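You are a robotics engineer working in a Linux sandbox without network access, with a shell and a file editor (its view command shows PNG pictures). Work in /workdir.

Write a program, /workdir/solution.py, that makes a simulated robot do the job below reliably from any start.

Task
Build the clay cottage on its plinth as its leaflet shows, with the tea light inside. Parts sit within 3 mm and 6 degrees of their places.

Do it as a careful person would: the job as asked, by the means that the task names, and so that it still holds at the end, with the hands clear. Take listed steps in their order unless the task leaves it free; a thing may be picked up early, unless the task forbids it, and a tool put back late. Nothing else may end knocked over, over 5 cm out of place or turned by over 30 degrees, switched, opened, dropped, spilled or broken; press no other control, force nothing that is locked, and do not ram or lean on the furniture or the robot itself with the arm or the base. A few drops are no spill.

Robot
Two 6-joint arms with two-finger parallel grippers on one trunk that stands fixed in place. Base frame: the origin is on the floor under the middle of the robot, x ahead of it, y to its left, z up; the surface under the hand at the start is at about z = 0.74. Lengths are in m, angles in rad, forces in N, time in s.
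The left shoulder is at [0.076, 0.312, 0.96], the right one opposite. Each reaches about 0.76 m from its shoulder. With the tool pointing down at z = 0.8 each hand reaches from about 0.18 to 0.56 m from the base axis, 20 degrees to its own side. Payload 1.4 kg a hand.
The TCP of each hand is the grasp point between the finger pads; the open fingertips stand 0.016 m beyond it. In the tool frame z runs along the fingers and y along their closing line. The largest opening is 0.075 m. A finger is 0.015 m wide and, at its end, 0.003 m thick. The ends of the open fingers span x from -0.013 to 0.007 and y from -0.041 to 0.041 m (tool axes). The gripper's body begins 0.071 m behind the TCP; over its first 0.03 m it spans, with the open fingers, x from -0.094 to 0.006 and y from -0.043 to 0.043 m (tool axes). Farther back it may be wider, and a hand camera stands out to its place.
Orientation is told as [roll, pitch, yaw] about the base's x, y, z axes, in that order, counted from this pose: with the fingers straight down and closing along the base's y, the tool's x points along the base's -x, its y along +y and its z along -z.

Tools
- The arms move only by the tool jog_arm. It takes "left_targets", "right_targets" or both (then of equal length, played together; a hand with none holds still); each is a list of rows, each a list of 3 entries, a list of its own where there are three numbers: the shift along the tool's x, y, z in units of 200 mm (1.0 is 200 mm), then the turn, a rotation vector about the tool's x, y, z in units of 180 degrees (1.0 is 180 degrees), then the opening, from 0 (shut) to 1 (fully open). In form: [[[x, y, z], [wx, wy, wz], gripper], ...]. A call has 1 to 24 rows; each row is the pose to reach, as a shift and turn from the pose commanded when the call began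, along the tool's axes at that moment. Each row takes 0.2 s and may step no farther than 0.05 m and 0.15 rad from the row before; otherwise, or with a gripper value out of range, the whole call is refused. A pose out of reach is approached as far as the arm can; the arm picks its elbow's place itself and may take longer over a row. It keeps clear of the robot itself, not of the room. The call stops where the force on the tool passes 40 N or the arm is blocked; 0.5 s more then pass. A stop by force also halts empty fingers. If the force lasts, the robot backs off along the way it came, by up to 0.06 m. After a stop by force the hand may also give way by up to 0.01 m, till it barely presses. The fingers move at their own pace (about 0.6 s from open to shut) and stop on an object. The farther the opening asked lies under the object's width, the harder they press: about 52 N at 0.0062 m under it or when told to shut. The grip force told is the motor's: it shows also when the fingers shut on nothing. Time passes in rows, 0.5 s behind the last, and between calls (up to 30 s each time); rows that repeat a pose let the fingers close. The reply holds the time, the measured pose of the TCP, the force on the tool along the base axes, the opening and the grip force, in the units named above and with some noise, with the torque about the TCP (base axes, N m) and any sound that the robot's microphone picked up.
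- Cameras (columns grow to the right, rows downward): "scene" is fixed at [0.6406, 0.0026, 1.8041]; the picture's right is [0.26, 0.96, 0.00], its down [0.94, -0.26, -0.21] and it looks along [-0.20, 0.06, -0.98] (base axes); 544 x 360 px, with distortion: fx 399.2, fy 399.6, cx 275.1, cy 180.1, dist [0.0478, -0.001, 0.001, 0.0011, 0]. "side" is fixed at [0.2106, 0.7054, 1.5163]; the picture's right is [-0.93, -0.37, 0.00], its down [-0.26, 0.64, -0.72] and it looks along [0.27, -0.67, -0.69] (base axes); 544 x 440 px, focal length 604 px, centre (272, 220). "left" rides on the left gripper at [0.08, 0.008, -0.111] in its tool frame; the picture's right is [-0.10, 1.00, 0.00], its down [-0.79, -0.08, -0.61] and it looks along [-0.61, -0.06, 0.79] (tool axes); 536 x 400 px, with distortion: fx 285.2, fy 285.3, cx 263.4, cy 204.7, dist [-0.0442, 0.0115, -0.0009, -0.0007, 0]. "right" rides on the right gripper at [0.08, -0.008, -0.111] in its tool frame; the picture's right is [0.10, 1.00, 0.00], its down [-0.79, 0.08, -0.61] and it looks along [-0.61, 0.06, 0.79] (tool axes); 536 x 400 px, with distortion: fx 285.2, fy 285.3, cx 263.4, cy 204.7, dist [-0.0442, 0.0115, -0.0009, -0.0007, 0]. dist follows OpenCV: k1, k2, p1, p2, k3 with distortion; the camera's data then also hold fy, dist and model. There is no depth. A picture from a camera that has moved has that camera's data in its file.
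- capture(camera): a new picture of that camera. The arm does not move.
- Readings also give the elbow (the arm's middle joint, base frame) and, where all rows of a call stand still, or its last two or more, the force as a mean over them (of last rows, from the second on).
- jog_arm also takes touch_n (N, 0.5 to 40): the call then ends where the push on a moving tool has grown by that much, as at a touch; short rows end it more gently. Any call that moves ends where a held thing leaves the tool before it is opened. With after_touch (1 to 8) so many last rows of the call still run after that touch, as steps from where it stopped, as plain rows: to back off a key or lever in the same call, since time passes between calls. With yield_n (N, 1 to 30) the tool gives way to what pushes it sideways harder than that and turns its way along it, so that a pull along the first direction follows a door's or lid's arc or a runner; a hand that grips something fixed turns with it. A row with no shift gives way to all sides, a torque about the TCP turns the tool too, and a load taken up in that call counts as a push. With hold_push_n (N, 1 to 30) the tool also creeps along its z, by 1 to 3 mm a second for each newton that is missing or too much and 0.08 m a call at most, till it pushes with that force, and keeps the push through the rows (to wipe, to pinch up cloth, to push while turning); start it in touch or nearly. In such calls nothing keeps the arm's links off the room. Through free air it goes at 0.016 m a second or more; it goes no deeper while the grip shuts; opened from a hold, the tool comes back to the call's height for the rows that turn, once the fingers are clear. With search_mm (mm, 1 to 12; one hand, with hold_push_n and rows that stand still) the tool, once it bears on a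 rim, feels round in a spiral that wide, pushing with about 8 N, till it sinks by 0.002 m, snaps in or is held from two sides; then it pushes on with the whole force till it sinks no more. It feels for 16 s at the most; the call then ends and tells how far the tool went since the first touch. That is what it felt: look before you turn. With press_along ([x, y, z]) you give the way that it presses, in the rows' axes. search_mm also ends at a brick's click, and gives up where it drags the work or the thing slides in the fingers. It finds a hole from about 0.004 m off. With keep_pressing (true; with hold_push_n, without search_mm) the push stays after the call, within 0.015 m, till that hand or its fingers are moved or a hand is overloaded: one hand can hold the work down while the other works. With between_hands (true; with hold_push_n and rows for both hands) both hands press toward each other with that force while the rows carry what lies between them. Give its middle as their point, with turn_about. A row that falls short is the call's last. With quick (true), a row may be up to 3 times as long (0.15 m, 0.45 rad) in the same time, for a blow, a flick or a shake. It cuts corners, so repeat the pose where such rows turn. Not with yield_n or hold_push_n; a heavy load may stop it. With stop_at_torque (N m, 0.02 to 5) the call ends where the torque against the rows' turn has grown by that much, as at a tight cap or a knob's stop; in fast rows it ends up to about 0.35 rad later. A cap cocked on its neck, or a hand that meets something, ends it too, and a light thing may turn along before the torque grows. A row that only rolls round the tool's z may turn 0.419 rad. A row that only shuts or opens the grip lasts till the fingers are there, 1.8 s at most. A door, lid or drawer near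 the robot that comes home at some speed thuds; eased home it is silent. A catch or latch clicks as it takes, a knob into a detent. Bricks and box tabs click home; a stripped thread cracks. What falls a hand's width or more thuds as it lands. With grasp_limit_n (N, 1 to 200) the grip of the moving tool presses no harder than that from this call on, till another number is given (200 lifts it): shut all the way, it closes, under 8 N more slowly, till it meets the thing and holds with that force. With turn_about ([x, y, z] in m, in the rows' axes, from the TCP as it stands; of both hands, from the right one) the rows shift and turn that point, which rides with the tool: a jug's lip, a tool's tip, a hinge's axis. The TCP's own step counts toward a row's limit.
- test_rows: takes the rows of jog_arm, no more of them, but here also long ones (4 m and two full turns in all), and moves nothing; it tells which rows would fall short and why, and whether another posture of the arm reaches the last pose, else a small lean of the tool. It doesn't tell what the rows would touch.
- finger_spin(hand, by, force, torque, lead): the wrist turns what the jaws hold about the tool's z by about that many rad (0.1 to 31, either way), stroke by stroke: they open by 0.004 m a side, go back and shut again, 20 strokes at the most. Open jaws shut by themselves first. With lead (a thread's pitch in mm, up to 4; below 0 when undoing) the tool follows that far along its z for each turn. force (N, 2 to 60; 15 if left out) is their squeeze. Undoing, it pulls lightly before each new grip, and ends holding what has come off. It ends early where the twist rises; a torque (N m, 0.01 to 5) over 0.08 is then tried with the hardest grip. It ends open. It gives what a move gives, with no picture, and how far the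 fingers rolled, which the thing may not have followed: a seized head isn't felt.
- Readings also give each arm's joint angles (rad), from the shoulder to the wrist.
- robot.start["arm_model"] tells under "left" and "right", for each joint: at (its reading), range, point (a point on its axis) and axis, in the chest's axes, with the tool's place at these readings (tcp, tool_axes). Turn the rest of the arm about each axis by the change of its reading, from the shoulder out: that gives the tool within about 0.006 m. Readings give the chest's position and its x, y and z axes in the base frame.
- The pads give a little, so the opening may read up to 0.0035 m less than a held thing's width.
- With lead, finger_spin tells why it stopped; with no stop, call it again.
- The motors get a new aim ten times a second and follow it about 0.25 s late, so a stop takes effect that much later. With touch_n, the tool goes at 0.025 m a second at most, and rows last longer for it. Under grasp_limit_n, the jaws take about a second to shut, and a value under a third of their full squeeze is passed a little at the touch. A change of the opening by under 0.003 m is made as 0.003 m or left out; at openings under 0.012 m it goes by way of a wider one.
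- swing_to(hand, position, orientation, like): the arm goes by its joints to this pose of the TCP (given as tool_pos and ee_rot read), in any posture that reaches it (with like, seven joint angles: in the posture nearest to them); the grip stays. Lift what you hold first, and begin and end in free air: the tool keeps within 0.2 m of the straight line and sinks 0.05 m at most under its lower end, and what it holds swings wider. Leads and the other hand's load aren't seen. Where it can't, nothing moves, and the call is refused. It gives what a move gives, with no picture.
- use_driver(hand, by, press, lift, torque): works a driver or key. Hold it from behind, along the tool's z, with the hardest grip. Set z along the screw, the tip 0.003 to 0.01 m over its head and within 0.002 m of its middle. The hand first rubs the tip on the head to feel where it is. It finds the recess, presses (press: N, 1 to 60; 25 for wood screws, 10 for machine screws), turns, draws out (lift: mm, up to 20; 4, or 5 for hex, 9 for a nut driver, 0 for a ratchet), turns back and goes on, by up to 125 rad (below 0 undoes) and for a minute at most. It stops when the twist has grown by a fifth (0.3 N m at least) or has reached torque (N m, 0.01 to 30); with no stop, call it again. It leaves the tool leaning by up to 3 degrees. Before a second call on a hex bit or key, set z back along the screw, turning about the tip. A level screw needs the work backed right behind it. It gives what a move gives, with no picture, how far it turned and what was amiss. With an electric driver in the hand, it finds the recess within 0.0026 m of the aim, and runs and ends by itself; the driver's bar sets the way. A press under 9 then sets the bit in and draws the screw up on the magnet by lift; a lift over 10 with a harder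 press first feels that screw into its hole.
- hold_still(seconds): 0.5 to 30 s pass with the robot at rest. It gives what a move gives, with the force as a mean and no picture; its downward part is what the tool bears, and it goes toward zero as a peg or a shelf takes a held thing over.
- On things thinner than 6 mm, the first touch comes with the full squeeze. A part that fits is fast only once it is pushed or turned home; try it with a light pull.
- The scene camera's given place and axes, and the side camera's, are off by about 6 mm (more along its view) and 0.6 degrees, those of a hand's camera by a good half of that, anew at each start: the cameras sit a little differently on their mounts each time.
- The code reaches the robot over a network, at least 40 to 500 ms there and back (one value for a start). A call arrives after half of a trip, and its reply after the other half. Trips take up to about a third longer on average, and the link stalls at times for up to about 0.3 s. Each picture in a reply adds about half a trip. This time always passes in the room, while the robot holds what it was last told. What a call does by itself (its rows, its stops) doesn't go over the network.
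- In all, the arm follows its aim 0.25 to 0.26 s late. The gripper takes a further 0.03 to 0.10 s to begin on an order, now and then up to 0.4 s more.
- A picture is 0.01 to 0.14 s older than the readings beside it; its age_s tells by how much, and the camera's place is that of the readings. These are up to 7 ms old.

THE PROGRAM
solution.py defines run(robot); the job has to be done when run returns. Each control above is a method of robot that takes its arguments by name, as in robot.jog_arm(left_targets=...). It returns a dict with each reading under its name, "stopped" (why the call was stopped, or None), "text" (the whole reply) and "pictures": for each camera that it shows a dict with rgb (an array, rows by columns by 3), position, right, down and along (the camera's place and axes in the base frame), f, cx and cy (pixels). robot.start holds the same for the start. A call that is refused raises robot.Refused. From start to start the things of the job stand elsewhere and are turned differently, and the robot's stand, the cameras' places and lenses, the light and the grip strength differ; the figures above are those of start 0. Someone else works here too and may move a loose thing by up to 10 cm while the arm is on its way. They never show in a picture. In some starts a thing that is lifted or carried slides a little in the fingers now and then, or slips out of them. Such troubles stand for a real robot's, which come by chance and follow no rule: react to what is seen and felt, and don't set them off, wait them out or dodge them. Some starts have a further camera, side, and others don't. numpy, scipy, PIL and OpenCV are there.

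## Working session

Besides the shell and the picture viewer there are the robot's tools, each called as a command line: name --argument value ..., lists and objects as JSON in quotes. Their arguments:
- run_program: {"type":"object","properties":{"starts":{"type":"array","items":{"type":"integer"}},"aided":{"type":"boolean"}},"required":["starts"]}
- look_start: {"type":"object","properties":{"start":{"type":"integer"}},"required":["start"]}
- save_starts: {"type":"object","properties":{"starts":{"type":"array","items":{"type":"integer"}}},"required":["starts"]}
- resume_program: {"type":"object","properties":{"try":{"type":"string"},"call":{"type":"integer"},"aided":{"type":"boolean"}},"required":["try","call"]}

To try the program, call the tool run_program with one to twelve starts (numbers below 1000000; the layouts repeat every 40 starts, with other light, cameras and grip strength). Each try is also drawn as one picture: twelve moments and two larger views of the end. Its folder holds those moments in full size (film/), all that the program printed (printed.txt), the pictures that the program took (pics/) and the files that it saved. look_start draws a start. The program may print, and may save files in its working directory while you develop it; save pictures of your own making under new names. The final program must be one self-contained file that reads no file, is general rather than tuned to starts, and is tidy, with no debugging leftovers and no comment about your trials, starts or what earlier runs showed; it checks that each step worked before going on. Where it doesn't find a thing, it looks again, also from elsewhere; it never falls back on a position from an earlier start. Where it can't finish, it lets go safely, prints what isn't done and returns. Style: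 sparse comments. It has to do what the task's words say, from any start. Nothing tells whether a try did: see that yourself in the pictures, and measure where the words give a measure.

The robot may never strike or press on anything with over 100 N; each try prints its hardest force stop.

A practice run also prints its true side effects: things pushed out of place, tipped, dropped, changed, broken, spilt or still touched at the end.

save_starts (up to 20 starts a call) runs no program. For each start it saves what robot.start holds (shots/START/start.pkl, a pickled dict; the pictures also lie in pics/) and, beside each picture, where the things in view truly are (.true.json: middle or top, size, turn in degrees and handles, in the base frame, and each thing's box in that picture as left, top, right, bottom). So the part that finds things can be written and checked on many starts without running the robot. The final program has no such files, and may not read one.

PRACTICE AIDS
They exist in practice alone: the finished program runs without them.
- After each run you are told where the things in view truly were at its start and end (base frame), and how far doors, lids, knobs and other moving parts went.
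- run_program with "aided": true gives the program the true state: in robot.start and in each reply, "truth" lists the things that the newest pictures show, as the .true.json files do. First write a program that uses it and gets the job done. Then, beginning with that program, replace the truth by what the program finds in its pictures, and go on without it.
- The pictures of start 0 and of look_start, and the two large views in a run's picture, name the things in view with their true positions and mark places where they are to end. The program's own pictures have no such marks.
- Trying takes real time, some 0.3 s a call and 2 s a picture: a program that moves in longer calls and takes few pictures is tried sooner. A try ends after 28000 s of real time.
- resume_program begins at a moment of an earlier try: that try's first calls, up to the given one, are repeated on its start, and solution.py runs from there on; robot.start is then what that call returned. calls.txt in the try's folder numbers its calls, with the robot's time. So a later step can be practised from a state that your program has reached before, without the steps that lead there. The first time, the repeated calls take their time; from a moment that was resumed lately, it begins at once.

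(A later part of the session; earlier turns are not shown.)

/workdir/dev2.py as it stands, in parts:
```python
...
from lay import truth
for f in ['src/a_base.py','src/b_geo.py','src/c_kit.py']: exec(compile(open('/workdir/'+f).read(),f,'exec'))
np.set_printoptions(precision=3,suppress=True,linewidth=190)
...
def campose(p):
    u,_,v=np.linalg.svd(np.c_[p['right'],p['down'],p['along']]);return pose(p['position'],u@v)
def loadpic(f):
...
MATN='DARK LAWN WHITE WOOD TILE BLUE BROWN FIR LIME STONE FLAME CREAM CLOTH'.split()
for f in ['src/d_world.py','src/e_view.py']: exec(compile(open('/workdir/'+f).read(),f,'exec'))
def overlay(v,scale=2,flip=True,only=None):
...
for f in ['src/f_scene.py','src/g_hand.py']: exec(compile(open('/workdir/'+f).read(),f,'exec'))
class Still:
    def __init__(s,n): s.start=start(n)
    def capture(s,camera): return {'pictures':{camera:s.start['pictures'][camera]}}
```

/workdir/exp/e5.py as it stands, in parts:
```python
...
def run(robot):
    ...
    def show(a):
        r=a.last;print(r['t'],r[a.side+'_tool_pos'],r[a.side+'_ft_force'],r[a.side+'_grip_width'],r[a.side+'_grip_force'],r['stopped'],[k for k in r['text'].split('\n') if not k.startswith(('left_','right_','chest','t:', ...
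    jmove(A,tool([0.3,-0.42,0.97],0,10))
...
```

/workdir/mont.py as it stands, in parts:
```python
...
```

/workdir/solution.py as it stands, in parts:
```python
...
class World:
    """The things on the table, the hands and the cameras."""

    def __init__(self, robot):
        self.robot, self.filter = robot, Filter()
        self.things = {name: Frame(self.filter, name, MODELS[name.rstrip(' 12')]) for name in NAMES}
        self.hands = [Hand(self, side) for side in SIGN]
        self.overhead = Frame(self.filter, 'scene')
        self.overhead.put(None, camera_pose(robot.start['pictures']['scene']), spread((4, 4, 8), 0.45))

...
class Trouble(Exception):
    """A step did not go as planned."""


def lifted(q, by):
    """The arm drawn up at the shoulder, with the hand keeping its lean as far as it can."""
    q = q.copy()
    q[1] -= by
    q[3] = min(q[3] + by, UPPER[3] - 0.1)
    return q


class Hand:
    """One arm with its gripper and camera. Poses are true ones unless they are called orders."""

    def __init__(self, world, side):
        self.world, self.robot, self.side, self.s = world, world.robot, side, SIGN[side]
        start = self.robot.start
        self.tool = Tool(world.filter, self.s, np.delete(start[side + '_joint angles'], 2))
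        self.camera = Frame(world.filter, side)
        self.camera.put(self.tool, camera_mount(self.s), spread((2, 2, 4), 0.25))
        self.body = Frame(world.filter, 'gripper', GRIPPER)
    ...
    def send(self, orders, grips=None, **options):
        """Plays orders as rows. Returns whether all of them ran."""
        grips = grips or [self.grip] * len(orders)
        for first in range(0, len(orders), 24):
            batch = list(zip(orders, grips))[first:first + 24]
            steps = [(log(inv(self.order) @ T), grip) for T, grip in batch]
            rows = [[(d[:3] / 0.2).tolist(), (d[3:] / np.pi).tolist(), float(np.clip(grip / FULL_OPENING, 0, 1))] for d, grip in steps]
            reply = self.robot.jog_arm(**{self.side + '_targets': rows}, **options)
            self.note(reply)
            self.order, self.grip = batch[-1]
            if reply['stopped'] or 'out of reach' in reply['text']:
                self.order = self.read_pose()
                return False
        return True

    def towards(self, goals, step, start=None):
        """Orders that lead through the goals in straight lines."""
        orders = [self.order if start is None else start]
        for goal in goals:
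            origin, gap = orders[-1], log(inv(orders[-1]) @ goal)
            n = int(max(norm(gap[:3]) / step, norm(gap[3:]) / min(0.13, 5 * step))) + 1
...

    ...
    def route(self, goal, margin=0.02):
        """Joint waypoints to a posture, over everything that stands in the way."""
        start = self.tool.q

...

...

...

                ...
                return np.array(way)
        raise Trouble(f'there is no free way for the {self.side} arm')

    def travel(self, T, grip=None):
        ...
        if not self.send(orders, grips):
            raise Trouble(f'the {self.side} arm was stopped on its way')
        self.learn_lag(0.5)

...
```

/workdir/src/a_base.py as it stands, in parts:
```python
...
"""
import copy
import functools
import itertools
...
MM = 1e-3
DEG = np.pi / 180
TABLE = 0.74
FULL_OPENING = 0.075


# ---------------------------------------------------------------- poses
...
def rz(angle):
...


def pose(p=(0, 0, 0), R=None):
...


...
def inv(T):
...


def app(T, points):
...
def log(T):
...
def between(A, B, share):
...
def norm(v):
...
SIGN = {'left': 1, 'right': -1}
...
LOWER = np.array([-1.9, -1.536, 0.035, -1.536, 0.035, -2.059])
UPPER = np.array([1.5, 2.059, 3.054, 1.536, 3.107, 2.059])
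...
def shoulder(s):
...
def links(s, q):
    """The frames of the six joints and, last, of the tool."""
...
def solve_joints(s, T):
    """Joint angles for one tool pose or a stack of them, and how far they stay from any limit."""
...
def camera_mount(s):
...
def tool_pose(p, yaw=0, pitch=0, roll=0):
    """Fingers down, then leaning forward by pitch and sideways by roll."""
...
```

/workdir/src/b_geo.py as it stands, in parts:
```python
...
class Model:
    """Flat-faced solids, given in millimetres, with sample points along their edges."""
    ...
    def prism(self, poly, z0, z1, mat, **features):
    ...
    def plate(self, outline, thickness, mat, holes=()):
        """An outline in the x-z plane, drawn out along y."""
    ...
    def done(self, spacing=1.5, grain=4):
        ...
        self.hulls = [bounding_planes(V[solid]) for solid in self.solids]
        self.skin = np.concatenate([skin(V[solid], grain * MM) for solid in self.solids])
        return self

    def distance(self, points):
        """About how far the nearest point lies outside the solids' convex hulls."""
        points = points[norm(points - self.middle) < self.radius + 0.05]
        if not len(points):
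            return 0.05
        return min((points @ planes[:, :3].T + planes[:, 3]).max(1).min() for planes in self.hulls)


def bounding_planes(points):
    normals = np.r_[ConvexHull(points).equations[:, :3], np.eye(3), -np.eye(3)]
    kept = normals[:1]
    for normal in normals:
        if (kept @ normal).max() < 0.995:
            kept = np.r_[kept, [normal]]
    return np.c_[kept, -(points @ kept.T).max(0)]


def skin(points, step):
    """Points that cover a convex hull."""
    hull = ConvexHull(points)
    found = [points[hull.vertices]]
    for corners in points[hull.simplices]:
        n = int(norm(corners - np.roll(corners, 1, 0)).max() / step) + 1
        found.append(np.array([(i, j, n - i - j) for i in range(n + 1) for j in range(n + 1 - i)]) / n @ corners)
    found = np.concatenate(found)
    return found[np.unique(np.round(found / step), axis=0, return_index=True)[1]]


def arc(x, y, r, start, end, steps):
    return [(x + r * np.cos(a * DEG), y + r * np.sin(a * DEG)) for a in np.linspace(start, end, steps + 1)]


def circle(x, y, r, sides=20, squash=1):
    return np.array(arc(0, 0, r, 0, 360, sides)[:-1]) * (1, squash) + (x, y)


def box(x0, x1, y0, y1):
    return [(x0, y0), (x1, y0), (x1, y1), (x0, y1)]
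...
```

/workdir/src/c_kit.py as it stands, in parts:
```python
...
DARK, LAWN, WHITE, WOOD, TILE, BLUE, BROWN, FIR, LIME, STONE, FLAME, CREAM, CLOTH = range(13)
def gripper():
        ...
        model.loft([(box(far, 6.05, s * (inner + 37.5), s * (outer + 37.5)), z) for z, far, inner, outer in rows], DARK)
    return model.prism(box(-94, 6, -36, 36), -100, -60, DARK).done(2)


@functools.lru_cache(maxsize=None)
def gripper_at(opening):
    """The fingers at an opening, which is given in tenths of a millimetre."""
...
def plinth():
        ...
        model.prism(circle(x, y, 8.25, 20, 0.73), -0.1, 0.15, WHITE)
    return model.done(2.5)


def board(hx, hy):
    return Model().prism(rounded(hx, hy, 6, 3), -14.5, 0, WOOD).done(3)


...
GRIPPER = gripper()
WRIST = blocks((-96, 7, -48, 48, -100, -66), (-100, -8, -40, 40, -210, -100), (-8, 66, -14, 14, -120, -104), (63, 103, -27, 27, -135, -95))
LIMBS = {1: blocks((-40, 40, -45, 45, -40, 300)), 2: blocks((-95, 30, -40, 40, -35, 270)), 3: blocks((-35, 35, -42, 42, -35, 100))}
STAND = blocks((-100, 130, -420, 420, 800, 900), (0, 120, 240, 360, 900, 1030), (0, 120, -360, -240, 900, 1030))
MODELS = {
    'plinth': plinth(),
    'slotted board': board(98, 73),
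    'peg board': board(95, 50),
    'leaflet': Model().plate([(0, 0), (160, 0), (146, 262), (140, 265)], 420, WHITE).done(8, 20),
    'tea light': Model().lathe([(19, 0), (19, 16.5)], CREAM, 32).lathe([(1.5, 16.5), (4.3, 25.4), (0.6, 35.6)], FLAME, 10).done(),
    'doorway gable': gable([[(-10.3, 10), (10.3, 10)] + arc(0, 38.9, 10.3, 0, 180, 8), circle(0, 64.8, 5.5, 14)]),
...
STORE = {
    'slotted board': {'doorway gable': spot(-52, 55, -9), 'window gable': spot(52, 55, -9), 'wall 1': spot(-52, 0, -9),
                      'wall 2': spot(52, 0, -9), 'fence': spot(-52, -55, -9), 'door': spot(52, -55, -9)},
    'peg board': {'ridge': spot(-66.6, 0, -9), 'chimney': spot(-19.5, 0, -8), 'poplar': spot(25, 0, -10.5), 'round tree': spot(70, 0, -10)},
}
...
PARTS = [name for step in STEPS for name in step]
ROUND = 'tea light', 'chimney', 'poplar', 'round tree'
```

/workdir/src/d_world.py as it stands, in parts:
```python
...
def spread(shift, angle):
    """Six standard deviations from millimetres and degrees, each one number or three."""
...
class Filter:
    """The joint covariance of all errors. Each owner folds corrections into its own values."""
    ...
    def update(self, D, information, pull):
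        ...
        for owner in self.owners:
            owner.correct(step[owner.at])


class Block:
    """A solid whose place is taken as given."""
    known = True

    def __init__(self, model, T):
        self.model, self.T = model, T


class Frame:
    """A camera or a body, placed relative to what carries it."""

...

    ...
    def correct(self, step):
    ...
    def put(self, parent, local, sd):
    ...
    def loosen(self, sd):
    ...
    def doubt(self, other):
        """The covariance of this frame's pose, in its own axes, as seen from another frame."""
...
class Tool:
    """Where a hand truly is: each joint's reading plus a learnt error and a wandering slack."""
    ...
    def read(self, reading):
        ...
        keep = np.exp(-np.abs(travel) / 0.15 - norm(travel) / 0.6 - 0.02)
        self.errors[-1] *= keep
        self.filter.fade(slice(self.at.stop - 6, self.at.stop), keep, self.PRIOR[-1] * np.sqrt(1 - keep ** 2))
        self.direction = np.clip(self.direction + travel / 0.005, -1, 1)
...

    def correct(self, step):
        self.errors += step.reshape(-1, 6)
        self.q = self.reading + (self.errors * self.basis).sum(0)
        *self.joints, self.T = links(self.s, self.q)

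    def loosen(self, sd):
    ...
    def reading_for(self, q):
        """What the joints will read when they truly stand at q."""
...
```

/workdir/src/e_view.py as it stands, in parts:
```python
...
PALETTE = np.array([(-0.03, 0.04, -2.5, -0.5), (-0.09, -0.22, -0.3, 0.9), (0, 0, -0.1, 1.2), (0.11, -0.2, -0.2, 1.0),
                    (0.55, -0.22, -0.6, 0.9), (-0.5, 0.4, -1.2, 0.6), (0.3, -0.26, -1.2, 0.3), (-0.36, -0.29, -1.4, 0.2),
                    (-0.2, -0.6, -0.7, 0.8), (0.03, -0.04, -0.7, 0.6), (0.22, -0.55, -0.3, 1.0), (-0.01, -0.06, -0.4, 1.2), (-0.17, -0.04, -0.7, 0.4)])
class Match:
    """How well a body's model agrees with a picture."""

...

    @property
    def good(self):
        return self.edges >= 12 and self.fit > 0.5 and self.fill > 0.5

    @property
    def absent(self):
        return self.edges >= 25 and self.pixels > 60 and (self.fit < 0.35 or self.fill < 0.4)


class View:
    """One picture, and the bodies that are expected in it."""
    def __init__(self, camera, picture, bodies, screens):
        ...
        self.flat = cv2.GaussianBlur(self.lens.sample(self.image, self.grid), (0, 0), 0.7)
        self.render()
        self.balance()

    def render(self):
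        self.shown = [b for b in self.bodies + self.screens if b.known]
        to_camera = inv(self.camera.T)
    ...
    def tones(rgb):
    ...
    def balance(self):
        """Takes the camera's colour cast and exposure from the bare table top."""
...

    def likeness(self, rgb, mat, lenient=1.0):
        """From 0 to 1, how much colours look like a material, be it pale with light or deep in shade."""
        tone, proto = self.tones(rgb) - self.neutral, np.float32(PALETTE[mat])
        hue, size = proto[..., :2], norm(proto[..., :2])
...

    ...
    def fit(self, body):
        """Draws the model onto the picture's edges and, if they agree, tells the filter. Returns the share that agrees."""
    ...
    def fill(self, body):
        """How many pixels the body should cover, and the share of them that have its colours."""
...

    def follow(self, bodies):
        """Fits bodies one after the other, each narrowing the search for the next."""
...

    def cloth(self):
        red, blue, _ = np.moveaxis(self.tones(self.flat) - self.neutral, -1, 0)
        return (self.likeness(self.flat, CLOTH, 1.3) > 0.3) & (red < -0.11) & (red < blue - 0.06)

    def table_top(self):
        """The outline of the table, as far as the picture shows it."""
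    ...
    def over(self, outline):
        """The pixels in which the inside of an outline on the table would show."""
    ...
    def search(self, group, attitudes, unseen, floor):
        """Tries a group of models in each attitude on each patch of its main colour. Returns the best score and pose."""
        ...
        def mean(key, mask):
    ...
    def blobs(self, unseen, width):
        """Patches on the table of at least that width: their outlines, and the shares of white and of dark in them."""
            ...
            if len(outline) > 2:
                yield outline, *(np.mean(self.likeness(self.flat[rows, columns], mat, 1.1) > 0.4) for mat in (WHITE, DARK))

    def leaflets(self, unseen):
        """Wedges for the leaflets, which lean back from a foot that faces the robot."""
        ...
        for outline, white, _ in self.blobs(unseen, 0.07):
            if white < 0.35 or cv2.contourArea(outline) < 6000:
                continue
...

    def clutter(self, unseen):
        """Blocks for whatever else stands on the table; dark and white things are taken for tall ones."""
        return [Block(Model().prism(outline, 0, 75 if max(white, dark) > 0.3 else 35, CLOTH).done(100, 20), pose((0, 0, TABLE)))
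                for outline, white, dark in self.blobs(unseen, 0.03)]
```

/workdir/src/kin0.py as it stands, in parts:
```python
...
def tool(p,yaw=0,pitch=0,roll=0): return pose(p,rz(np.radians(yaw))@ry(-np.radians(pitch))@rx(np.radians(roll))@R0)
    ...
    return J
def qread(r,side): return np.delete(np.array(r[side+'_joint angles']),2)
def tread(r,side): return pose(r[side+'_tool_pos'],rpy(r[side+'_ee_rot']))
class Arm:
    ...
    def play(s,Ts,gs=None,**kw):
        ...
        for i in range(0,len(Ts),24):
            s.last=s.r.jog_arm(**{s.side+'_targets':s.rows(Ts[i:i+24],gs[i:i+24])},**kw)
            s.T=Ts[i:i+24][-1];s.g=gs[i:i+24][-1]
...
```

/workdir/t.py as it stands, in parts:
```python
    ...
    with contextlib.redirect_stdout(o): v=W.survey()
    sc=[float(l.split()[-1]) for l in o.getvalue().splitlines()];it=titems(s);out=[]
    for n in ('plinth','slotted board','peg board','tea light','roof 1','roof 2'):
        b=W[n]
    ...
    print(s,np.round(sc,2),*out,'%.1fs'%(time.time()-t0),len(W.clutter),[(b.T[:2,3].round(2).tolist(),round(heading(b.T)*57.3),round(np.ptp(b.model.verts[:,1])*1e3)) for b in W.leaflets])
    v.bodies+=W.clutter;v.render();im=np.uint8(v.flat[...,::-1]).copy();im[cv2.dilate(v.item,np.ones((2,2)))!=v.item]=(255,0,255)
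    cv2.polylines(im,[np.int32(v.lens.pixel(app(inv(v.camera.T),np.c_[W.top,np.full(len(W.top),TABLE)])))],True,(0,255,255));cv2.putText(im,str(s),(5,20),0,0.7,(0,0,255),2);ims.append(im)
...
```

```bash
cd /workdir && cp -r src src_old1 && rm src/base0.py src/geo.py src/grip0.py src/kin0.py && python3 - <<'E'
p='src/b_geo.py';s=open(p).read()
s=s.replace("""        self.skin = np.concatenate([skin(V[solid], grain * MM) for solid in self.solids])
        return self

    def distance(self, points):
        \"\"\"About how far the nearest point lies outside the solids' convex hulls.\"\"\"
        points = points[norm(points - self.middle) < self.radius + 0.05]
        if not len(points):
            return 0.05
        return min((points @ planes[:, :3].T + planes[:, 3]).max(1).min() for planes in self.hulls)
""","""        self.skin = np.concatenate([skin(V[solid], grain * MM) for solid in self.solids])
        self.fuzz = 0.6 * max(grain - 4, 0) * MM
        self.bounds = V.min(0) - FAR, V.max(0) + FAR
        return self

    def distances(self, points):
        \"\"\"About how far points lie outside the solids' convex hulls.\"\"\"
        found = np.full(len(points), FAR)
        near = np.all((points > self.bounds[0]) & (points < self.bounds[1]), 1)
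        for planes in self.hulls if near.any() else ():
            found[near] = np.minimum(found[near], (planes[:, :3] @ points[near].T + planes[:, 3:]).max(0))
        return found


class Block:
    \"\"\"A solid whose place is taken as given.\"\"\"
    known = True

    def __init__(self, model, T):
        self.model, self.T = model, T


class Crowd:
    \"\"\"Solids on a floor, to be kept clear of.\"\"\"

    def __init__(self, bodies, floor=TABLE):
        self.solids = [(body.model, inv(body.T)) for body in bodies if body.known]
        self.floor = floor

    def distances(self, points):
        return np.min([points[:, 2] - self.floor] + [model.distances(app(T, points)) for model, T in self.solids], 0)

    def room(self, blocks):
        room = FAR
        for block in blocks:
            points, middle = app(block.T, block.model.skin), app(block.T, block.model.middle)
            room = min(room, points[:, 2].min() - self.floor)
            for model, T in self.solids:
                at = app(T, middle)
                if norm(at - at.clip(*model.bounds)) < block.model.radius:
                    room = min(room, model.distances(app(T, points)).min() - block.model.fuzz)
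        return room
""")
open(p,'w').write(s)
p='src/a_base.py';s=open(p).read()
s=s.replace("FULL_OPENING = 0.075\n","FULL_OPENING = 0.075\nFAR = 0.04\n")
open(p,'w').write(s)
p='src/d_world.py';s=open(p).read()
a=s.index("class Block:");b=s.index("class Frame:")
s=s[:a]+s[b:]
s=s.replace("""            owner.correct(step[owner.at])

""","""            owner.correct(step[owner.at])

    def state(self):
        return self.P.copy(), [dict(vars(owner)) for owner in self.owners]

    def restore(self, state):
        self.P = state[0].copy()
        for owner, values in zip(self.owners, state[1]):
            vars(owner).update(values)

""")
s=s.replace("        self.errors[-1] *= keep\n","        self.errors = np.r_[self.errors[:-1], self.errors[-1:] * keep]\n")
s=s.replace("        self.errors += step.reshape(-1, 6)\n","        self.errors = self.errors + step.reshape(-1, 6)\n")
open(p,'w').write(s)
p='src/c_kit.py';s=open(p).read()
s=s.replace("""    'leaflet': Model().plate([(0, 0), (160, 0), (146, 262), (140, 265)], 420, WHITE).done(8, 20),\n""","")
s=s.replace("    return model.prism(box(-94, 6, -36, 36), -100, -60, DARK).done(2)\n","""    model.prism(box(-94, 6, -36, 36), -100, -60, DARK).done(2)
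    model.skin = model.skin[(model.skin[:, 2] > -0.03) | (np.arange(len(model.skin)) % 3 == 0)]
    return model
""")
s=s.replace("    return model.done(2.5)\n","    return model.done(2.5, 12)\n").replace("WOOD).done(3)","WOOD).done(3, 12)")
open(p,'w').write(s)
p='src/e_view.py';s=open(p).read()
s=s.replace("""    @property
    def good(self):
        return self.edges >= 12 and self.fit > 0.5 and self.fill > 0.5

    @property
    def absent(self):
        return self.edges >= 25 and self.pixels > 60 and (self.fit < 0.35 or self.fill < 0.4)
""","""    @property
    def good(self):
        return self.edges >= 12 and self.fit > 0.55 and (self.fill > 0.4 or self.pixels < 30)

    @property
    def absent(self):
        return self.edges >= 40 and self.pixels > 150 and not self.good
""")
a=s.index("    def follow(self, bodies):");b=s.index("    def cloth(self):")
s=s[:a]+'''    def match(self, body):
        """Fits a body, coarsely at first where its place is in doubt."""
        if self.stale:
            self.render()
        for _ in range(3):
            edges, share, rough = self.fit(body)
            if not rough:
                break
            self.render()
        return Match(edges, share, *self.fill(body))

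    def follow(self, body, spreads, guesses=None, enough=0.75):
        """Lets a body stray ever farther from each guess of its place until it matches well. A poor match changes nothing."""
        before = kept = body.filter.state()
        best, renders = None, self.renders
        for k, (sd, local) in enumerate(itertools.product(spreads, guesses or [body.local])):
            body.filter.restore(before)
            self.stale |= self.renders != renders or guesses is not None
            body.local = local
            body.loosen(sd)
            match = self.match(body)
            if best is None or match.good and (not best.good or match.fit > best.fit + (0.1 if guesses is None else 0)):
                best, kept = match, body.filter.state() if match.good else before
            if best.good and best.fit > enough or best.edges < 30:
                break
        body.filter.restore(kept)
        self.stale |= self.renders != renders and (k > 0 or not best.good)
        return best

    def pixels(self, body):
        return np.count_nonzero(self.item == self.shown.index(body)) if body in self.shown else 0

'''+s[b:]
s=s.replace("""        self.render()
        self.balance()

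    def render(self):
""","""        self.renders = 0
        self.render()
        self.balance()

    def render(self):
        self.renders, self.stale = self.renders + 1, False
""")
s=s.replace("np.mean(self.likeness(self.flat[rows, columns], mat, 1.1) > 0.4)","np.mean(self.likeness(self.flat[rows, columns], mat, 1.5) > 0.4)")
s=s.replace("def clutter(self, unseen):","def clutter(self, unseen, width):").replace("in self.blobs(unseen, 0.03)]","in self.blobs(unseen, width)]")
s=s.replace("75 if max(white, dark) > 0.3 else 35","75 if max(white, dark) > 0.4 else 35")
s=s.replace("if white < 0.35 or cv2","if white < 0.45 or cv2")
open(p,'w').write(s)
E
cat > src/f_scene.py <<'E'


# ---------------------------------------------------------------- the table

STILL, NUDGED, SHOVED = spread(0.03, 0.03), spread(2, 2.5), spread(7, 9)
IN_SLOT = spread((0.7, 0.7, 0.4), (1.5, 0.5, 0.7))
IN_FINGERS = [spread((0.25, 0.1, 0.25), 0.3), spread((2.5, 0.5, 2.5), 3), spread((8, 1, 8), 10)]


def camera_pose(picture):
    u, _, v = np.linalg.svd(np.c_[picture['right'], picture['down'], picture['along']])
    return pose(picture['position'], u @ v)


class World:
    """The things on the table, the hands and the cameras."""

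    def __init__(self, robot):
        self.robot, self.filter = robot, Filter()
        self.rng = np.random.default_rng(0)
        self.things = {name: Frame(self.filter, name, MODELS[name.rstrip(' 12')]) for name in ['plinth', *STORE, *PARTS]}
        self.plinth = self.things['plinth']
        self.hands = [Hand(self, side) for side in SIGN]
        self.overhead = Frame(self.filter, 'scene')
        self.overhead.put(None, camera_pose(robot.start['pictures']['scene']), spread((4, 4, 8), 0.45))
        self.top, self.leaflets, self.clutter = None, [], []

    def __getitem__(self, name):
        return self.things[name]

    def other(self, hand):
        return self.hands[hand is self.hands[0]]

    def crowd(self, ignore=(), extra=()):
        bodies = [*self.things.values(), *self.leaflets, *self.clutter, Block(STAND, np.eye(4)), *extra]
        return Crowd([body for body in bodies if body not in ignore])

    def view(self, hand=None):
        camera = hand.camera if hand else self.overhead
        picture = self.robot.capture(camera=camera.name)['pictures'][camera.name]
        screens = [Block(STAND, np.eye(4))]
        for h in self.hands:
            if h is hand:
                h.tool.read(solve_joints(h.s, camera_pose(picture) @ inv(camera_mount(h.s)))[0])
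            screens += [h.body] if h is hand else h.shape()
        return View(camera, picture, [*self.things.values(), *self.leaflets], screens)

    def look(self, hand=None):
        """Takes a picture and fits all that should show in it, the larger things first."""
        view = self.view(hand)
        view.found = collections.defaultdict(Match)
        held = [h.held for h in self.hands]
        for thing in sorted(filter(view.pixels, self.things.values()), key=lambda thing: (thing in held, -view.pixels(thing))):
            if thing in held:
                axes = np.kron(np.eye(2), np.square(thing.local[:3, :3].T))
                spreads = [np.sqrt(axes @ np.square(sd)) for sd in IN_FINGERS]
            elif thing.name in PARTS:
                spreads = [STILL, NUDGED, SHOVED]
            else:
                spreads = [sd * (1, 1, 0.1, 0.05, 0.05, 0.5) for sd in (STILL, NUDGED, SHOVED)]
            view.found[thing] = view.follow(thing, spreads)
        return view

    def floor(self, point):
        """The height of whatever a loose part would lie on there."""
        for thing in self.things.values():
            if thing.known and thing.name not in PARTS and np.all(np.abs(app(inv(thing.T), point)[:2]) < thing.model.verts.max(0)[:2]):
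                return thing.T[2, 3]
        return TABLE

    def unseen(self, view, see_through=()):
        """The pixels that lie off the table, or are taken by what is known."""
        view.render()
        taken = np.isin(view.item, [k for k, body in enumerate(view.shown) if body not in see_through])
        return (cv2.dilate(np.uint8(taken), np.ones((5, 5))) > 0) | (cv2.dilate(np.uint8(view.over(self.top)), np.ones((7, 7))) == 0)

    def survey(self):
        """Learns from above where the table ends and what stands on it, the large things first."""
        self.leaflets = []
        view = self.view()
        self.top = view.table_top()
        for name in 'plinth', *STORE:
            self.spot(view, self[name])
        self.leaflets = list(view.leaflets(self.unseen(view)))
        view.bodies += self.leaflets
        self.clutter = view.clutter(self.unseen(view), 0.075)
        view.bodies += self.clutter
        for name in 'tea light', 'roof 1', 'roof 2':
            self.spot(view, self[name])
        self.clutter += view.clutter(self.unseen(view), 0.03)
        return view

    def spot(self, view, thing):
        """Searches a picture for a thing that is missing and stands upright on the table."""
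        if thing.known:
            return True
        stored = {self[name]: local for name, local in STORE.get(thing.name, {}).items() if self[name].parent is thing}
        group = [(thing.model, np.eye(4))] + [(part.model, local) for part, local in stored.items()]
        attitudes = [rz(angle * DEG) for angle in np.arange(0, 360, 360 if thing.kind in ROUND else 7.5)]
        score, T = view.search(group, attitudes, self.unseen(view), lambda point: TABLE)
        if score < 0.42:
            return False
        thing.put(None, T, spread((8, 8, 1), (0.2, 0.2, 5)))
        view.stale = True
        view.follow(thing, [STILL])
        return True
E
python3 - <<'E'
p='/workdir/src/f_scene.py';s=open(p).read()
s=s.replace("""        self.plinth = self.things['plinth']
""","""        self.plinth = self.things['plinth']
        for board, slots in STORE.items():
            for name, local in slots.items():
                self[name].put(self[board], local, IN_SLOT)
""")
open(p,'w').write(s)
p='/workdir/src/a_base.py';s=open(p).read()
s=s.replace("import copy\n","import collections\nimport copy\n")
open(p,'w').write(s)
E
cat > src/g_hand.py <<'E'


# ---------------------------------------------------------------- moving

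CRUISE = TABLE + 0.1


class Trouble(Exception):
    """A step did not go as planned."""


def lifted(q, by):
    """The arm drawn up at the shoulder, with the hand keeping its lean as far as it can."""
    q = q.copy()
    q[1] -= by
    q[3] = min(q[3] + by, UPPER[3] - 0.1)
    return q


def hand_shape(T, opening):
    return [Block(gripper_at(round(opening * 1e4)), T), Block(WRIST, T)]


def arm_shape(s, q, opening):
    frames = links(s, q)
    return hand_shape(frames[-1], opening) + [Block(model, frames[j]) for j, model in LIMBS.items()]


class Hand:
    """One arm with its gripper and camera. Poses are true ones unless they are called orders."""

    def __init__(self, world, side):
        self.world, self.robot, self.side, self.s = world, world.robot, side, SIGN[side]
        start = self.robot.start
        self.tool = Tool(world.filter, self.s, np.delete(start[side + '_joint angles'], 2))
        self.camera = Frame(world.filter, side)
        self.camera.put(self.tool, camera_mount(self.s), spread((2, 2, 4), 0.25))
        self.body = Frame(world.filter, 'gripper', GRIPPER)
        self.body.put(self.tool, np.eye(4), spread(0.03, 0.01))
        self.held = None
        self.note(start)
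        self.order, self.grip = self.read_pose(), self.opening
        self.home = tool_pose(shoulder(self.s) + rz(self.s * 55 * DEG) @ (0.3, 0, 0.03), self.s * 55 * DEG, 10 * DEG)

    def note(self, reply):
        self.tool.read(np.delete(reply[self.side + '_joint angles'], 2))
        self.opening = reply[self.side + '_grip_width']
        self.body.model = gripper_at(round(self.opening * 1e4))

    @property
    def T(self):
        return self.tool.T

    def shape(self):
        return arm_shape(self.s, self.tool.q, self.opening)

    def read_pose(self):
        return links(self.s, self.tool.reading)[-1]

    def order_for(self, q):
        return links(self.s, self.tool.reading_for(q))[-1]

    def joints_for(self, T):
        q, room = solve_joints(self.s, T)
        if room < -0.1:
            raise Trouble(f"a pose is out of the {self.side} arm's reach")
        return q

    def send(self, orders, grips=None, **options):
        """Plays orders as rows. Returns whether all of them ran."""
        grips = grips or [self.grip] * len(orders)
        for first in range(0, len(orders), 24):
            batch = list(zip(orders, grips))[first:first + 24]
            steps = [(log(inv(self.order) @ T), grip) for T, grip in batch]
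            rows = [[(d[:3] / 0.2).tolist(), (d[3:] / np.pi).tolist(), float(np.clip(grip / FULL_OPENING, 0, 1))] for d, grip in steps]
            try:
                reply = self.robot.jog_arm(**{self.side + '_targets': rows}, **options)
            except self.robot.Refused as refusal:
                raise Trouble(f'the {self.side} arm refused a move: {refusal}') from None
            self.note(reply)
            self.order, self.grip = batch[-1]
            if reply['stopped'] or 'out of reach' in reply['text']:
                self.order = self.read_pose()
                return False
        return True

    def towards(self, goals, step):
        """Orders that lead through the goals in straight lines."""
        orders = [self.order]
        for goal in goals:
            origin, gap = orders[-1], log(inv(orders[-1]) @ goal)
            n = int(max(norm(gap[:3]) / step, norm(gap[3:]) / min(0.13, 5 * step))) + 1
            orders += [between(origin, goal, (k + 1) / n) for k in range(n)]
        return orders[1:]

    def go(self, *poses, step=0.02, rest=0, **options):
        orders = self.towards([self.order_for(self.joints_for(T)) for T in poses], step)
        return self.send(orders + orders[-1:] * rest, **options)

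    def set_grip(self, opening):
        self.send([self.order], [opening])

    def route(self, goal, margin=0.02):
        """Joint waypoints to a posture, over everything that stands in the way."""
        start, rng = self.tool.q, self.world.rng
        crowd = self.world.crowd([self.held], self.world.other(self).shape())
        crowd.floor = CRUISE - margin

        def room(q):
            gripper, wrist, _, *limbs = arm_shape(self.s, q, self.opening)
            load = [Block(self.held.model, gripper.T @ self.held.local)] if self.held else []
            return gripper.T[:3, 3], crowd.room([gripper, wrist, *limbs, *load])

        ends = [room(start), room(goal)]

        @functools.lru_cache(maxsize=None)
        def free(a, b):
            way = np.linspace(a, b, int(np.abs(np.subtract(a, b)) @ (20, 20, 16, 10, 10, 5)) + 2)
            for at, left in map(room, rng.permutation(way)):
                if left < min([margin] + [had - 0.003 + 0.15 * norm(at - end) for end, had in ends]):
                    return False
            return True

        lifts = sorted(itertools.product((0, 0.1, 0.2, 0.35, 0.5), repeat=2), key=lambda pair: sum(pair) + max(pair))
        ways = [(start, lifted(start, up), lifted(goal, down), goal) for up, down in lifts]
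        for _ in range(60):
            via = lifted(start + rng.uniform(0, 1, 6) * (goal - start) + rng.normal(0, 0.25, 6), rng.uniform(0.1, 0.7))
            up, down = rng.choice((0, 0.1, 0.2, 0.35), 2)
            ways.append((start, lifted(start, up), via.clip(LOWER + 0.3, UPPER - 0.3), lifted(goal, down), goal))
        for way in ways:
            if all(free(tuple(a), tuple(b)) for a, b in zip(way, way[1:]) if norm(b - a) > 0):
                return way

    def travel(self, T, grip=None):
        """Goes to a pose in free air by a planned route; the other arm makes way if it has to."""
        goal, other = self.joints_for(T), self.world.other(self)
        if T is not self.home and not other.held and Crowd(other.shape(), 0).room(arm_shape(self.s, goal, self.opening)) < 0.015:
            other.park()
        way = self.route(goal)
        if way is None and T is not self.home and not other.held:
            other.park()
            way = self.route(goal)
        if way is None:
            raise Trouble(f'there is no free way for the {self.side} arm')
        goals = [self.order_for(q) for a, b in zip(way, way[1:]) if norm(b - a) > 0
                 for q in np.linspace(a, b, int(np.abs(b - a) @ (14, 14, 12, 8, 8, 7) / 1.5) + 2)[1:]]
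        orders = self.towards(goals or [self.order], 0.04)
        grips = [self.grip if grip is None or k < len(orders) - 3 else grip for k in range(len(orders))]
        if not self.send(orders, grips) and norm(self.T[:3, 3] - T[:3, 3]) > 0.02:
            raise Trouble(f'the {self.side} arm was stopped on its way')

    def park(self):
        if norm(log(inv(self.T) @ self.home) * (1, 1, 1, 0.1, 0.1, 0.1)) > 0.06:
            self.travel(self.home)
E
python3 - <<'E'
p='/workdir/t.py';s=open(p).read()
s=s.replace("    sc=[float(l.split()[-1]) for l in o.getvalue().splitlines()];","    sc=[];").replace("v.bodies+=W.clutter;","v.bodies+=[c for c in W.clutter if c not in v.bodies];")
open(p,'w').write(s)
E
sed -i 's/^class Still:/class Still:\n    Refused=KeyError/' dev2.py
python3 t.py '[2,4,9,22,31,36,5,11,29,16,7,26]' | cut -c1-200
```

```text
2 []  18/1     17/1     17/1     17/0     15/1     17/0    8.6s 3 [([0.65, -0.67], -1, 440), ([0.66, 0.03], 4, 452)]
4 []  13/0     14/0     15/0     13/0     17/1      ----   5.4s 1 [([0.7, 0.09], -1, 460), ([0.65, -0.63], -12, 440)]
9 []  17/0     -1/-1    -1/-1    17/0     18/179!  16/1    9.7s 4 [([0.72, -0.61], 0, 440), ([0.76, 0.1], 4, 456)]
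22 []  16/0     -1/-1    -1/-1     ----    15/0     16/0    8.8s 4 [([0.62, -0.66], 0, 440), ([0.65, 0.08], 2, 460)]
31 []  14/0     14/1     13/0      ----    14/1     17/0    10.8s 5 [([0.58, -0.69], 0, 556), ([0.58, 0.17], -4, 438)]
36 []   8/1     10/0      9/0     10/0      6/0      9/0    6.4s 13 []
5 []   ----     8/0      5/1      6/0      6/0      ----   7.7s 4 [([0.67, 0.1], -2, 462), ([0.67, -0.73], 1, 440)]
11 []   9/1      ----    -1/-1    11/0      8/1      5/1    8.8s 2 [([0.62, -0.63], 1, 440), ([0.57, 0.14], 5, 440)]
29 []  13/0     16/1    652/15 !  15/0     14/0      ----   14.0s 6 [([0.66, -0.68], 1, 454), ([0.7, 0.04], 1, 456)]
16 []   ----    22/0     19/0     20/0     18/0     19/0    6.7s 4 [([0.64, 0.18], 3, 449), ([0.65, -0.62], 0, 440)]
7 []   8/0      8/0      5/0     10/0      5/0      ----   7.8s 6 [([0.66, -0.06], 2, 459)]
26 []  11/0      9/1     14/0      9/0     15/0     15/2    7.3s 5 [([0.68, 0.02], 14, 477)]
```

```bash
cd /workdir && cat > t2.py <<'E'
exec(open('dev2.py').read())
for n,pts in ((36,[(400,230),(330,325),(420,260),(100,345),(250,340),(390,345),(200,262),(285,215)]),(31,[(190,300),(30,70),(100,220)])):
    W=World(Still(n));v=W.view();print(v.camera.cloth,v.neutral)
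    for x,y in pts: print((x,y),v.flat[y,x],v.tones(v.flat[y,x])-v.neutral)
    W.top=v.table_top();print([(np.round(o.mean(0)/10).astype(int).tolist(),round(cv2.contourArea(o)/1000),round(w,2)) for o,w,d in v.blobs(W.unseen(v),0.07)])
E
python3 t2.py
```

```text
[-0.014 -0.154  5.054] [ 0.156 -0.114  5.054]
(400, 230) [247.314 226.572 206.993] [-0.071  0.027  0.489]
(330, 325) [238.513 193.479 165.932] [ 0.046 -0.033  0.454]
(420, 260) [253.037 252.104 234.027] [-0.152  0.042  0.511]
(100, 345) [185.079 185.805 159.359] [-0.16  -0.033  0.213]
(250, 340) [178.931 179.583 153.699] [-0.159 -0.034  0.181]
(390, 345) [98.511 99.243 83.396] [-0.163 -0.046 -0.378]
(200, 262) [233.256 173.112 127.629] [ 0.131 -0.175  0.432]
(285, 215) [141.44  138.98  105.569] [-0.139 -0.144 -0.047]
[([42, 22], 29, np.float64(0.13)), ([45, -4], 30, np.float64(0.0)), ([33, -29], 21, np.float64(0.0)), ([65, -9], 3, np.float64(0.17)), ([40, -49], 19, np.float64(0.0))]
[-0.104 -0.141  4.941] [ 0.066 -0.101  4.941]
(190, 300) [200.729 199.172 166.02 ] [-0.058 -0.073  0.4  ]
(30, 70) [169.086 133.898 121.886] [0.156 0.013 0.236]
(100, 220) [125.512 138.504 119.185] [-0.159 -0.04   0.046]
[([45, -85], 22, np.float64(0.01)), ([31, -78], 8, np.float64(0.0)), ([66, -62], 94, np.float64(0.75)), ([40, -66], 26, np.float64(0.0)), ([45, -43], 30, np.float64(0.0)), ([35, -18], 18, np.float64(0.08)), ([43, 7], 21, np.float64(0.11)), ([67, 6], 105, np.float64(0.79)), ([38, 31], 29, np.float64(0.18))]
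```

```bash
cd /workdir && python3 - <<'E'
p='src/e_view.py';s=open(p).read()
s=s.replace('''    def likeness(self, rgb, mat, lenient=1.0):''','''    def balanced(self, rgb):
        """Tones without the cast, which itself fades in the highlights."""
        return self.tones(rgb) - self.neutral * (1 - ((rgb[..., 1:2] - 200) / 55).clip(0, 1) * np.float32((0.8, 0.8, 0)))

    def likeness(self, rgb, mat, lenient=1.0):''')
s=s.replace("tone, proto = self.tones(rgb) - self.neutral, np.float32(PALETTE[mat])","tone, proto = self.balanced(rgb), np.float32(PALETTE[mat])")
s=s.replace("np.moveaxis(self.tones(self.flat) - self.neutral, -1, 0)","np.moveaxis(self.balanced(self.flat), -1, 0)")
open(p,'w').write(s)
E
python3 t.py '[36,22,0,1,10,15]' | cut -c1-200
```

```text
36 []   7/1      9/0      8/0      9/0      6/180!   8/1    6.7s 2 [([0.6, 0.04], 11, 465)]
22 []  16/0     -1/-1    -1/-1    18/0     15/0     16/0    9.7s 3 [([0.62, -0.66], 0, 440), ([0.65, 0.08], 2, 460)]
0 []   3/1      2/0      4/0      2/0      3/0      5/1    7.9s 4 [([0.73, 0.06], 0, 464)]
1 []  12/0     12/0     11/0     10/0     12/0     13/0    6.6s 0 [([0.72, 0.0], -6, 458)]
10 []  14/1     -1/-1    -1/-1    13/0     12/180!  11/0    11.8s 4 [([0.71, -0.62], 1, 440), ([0.74, 0.17], 2, 457)]
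15 []   7/0     10/1      6/1      7/0      5/0      5/0    9.0s 3 [([0.77, -0.05], -2, 462), ([0.72, -0.72], -2, 440)]
```

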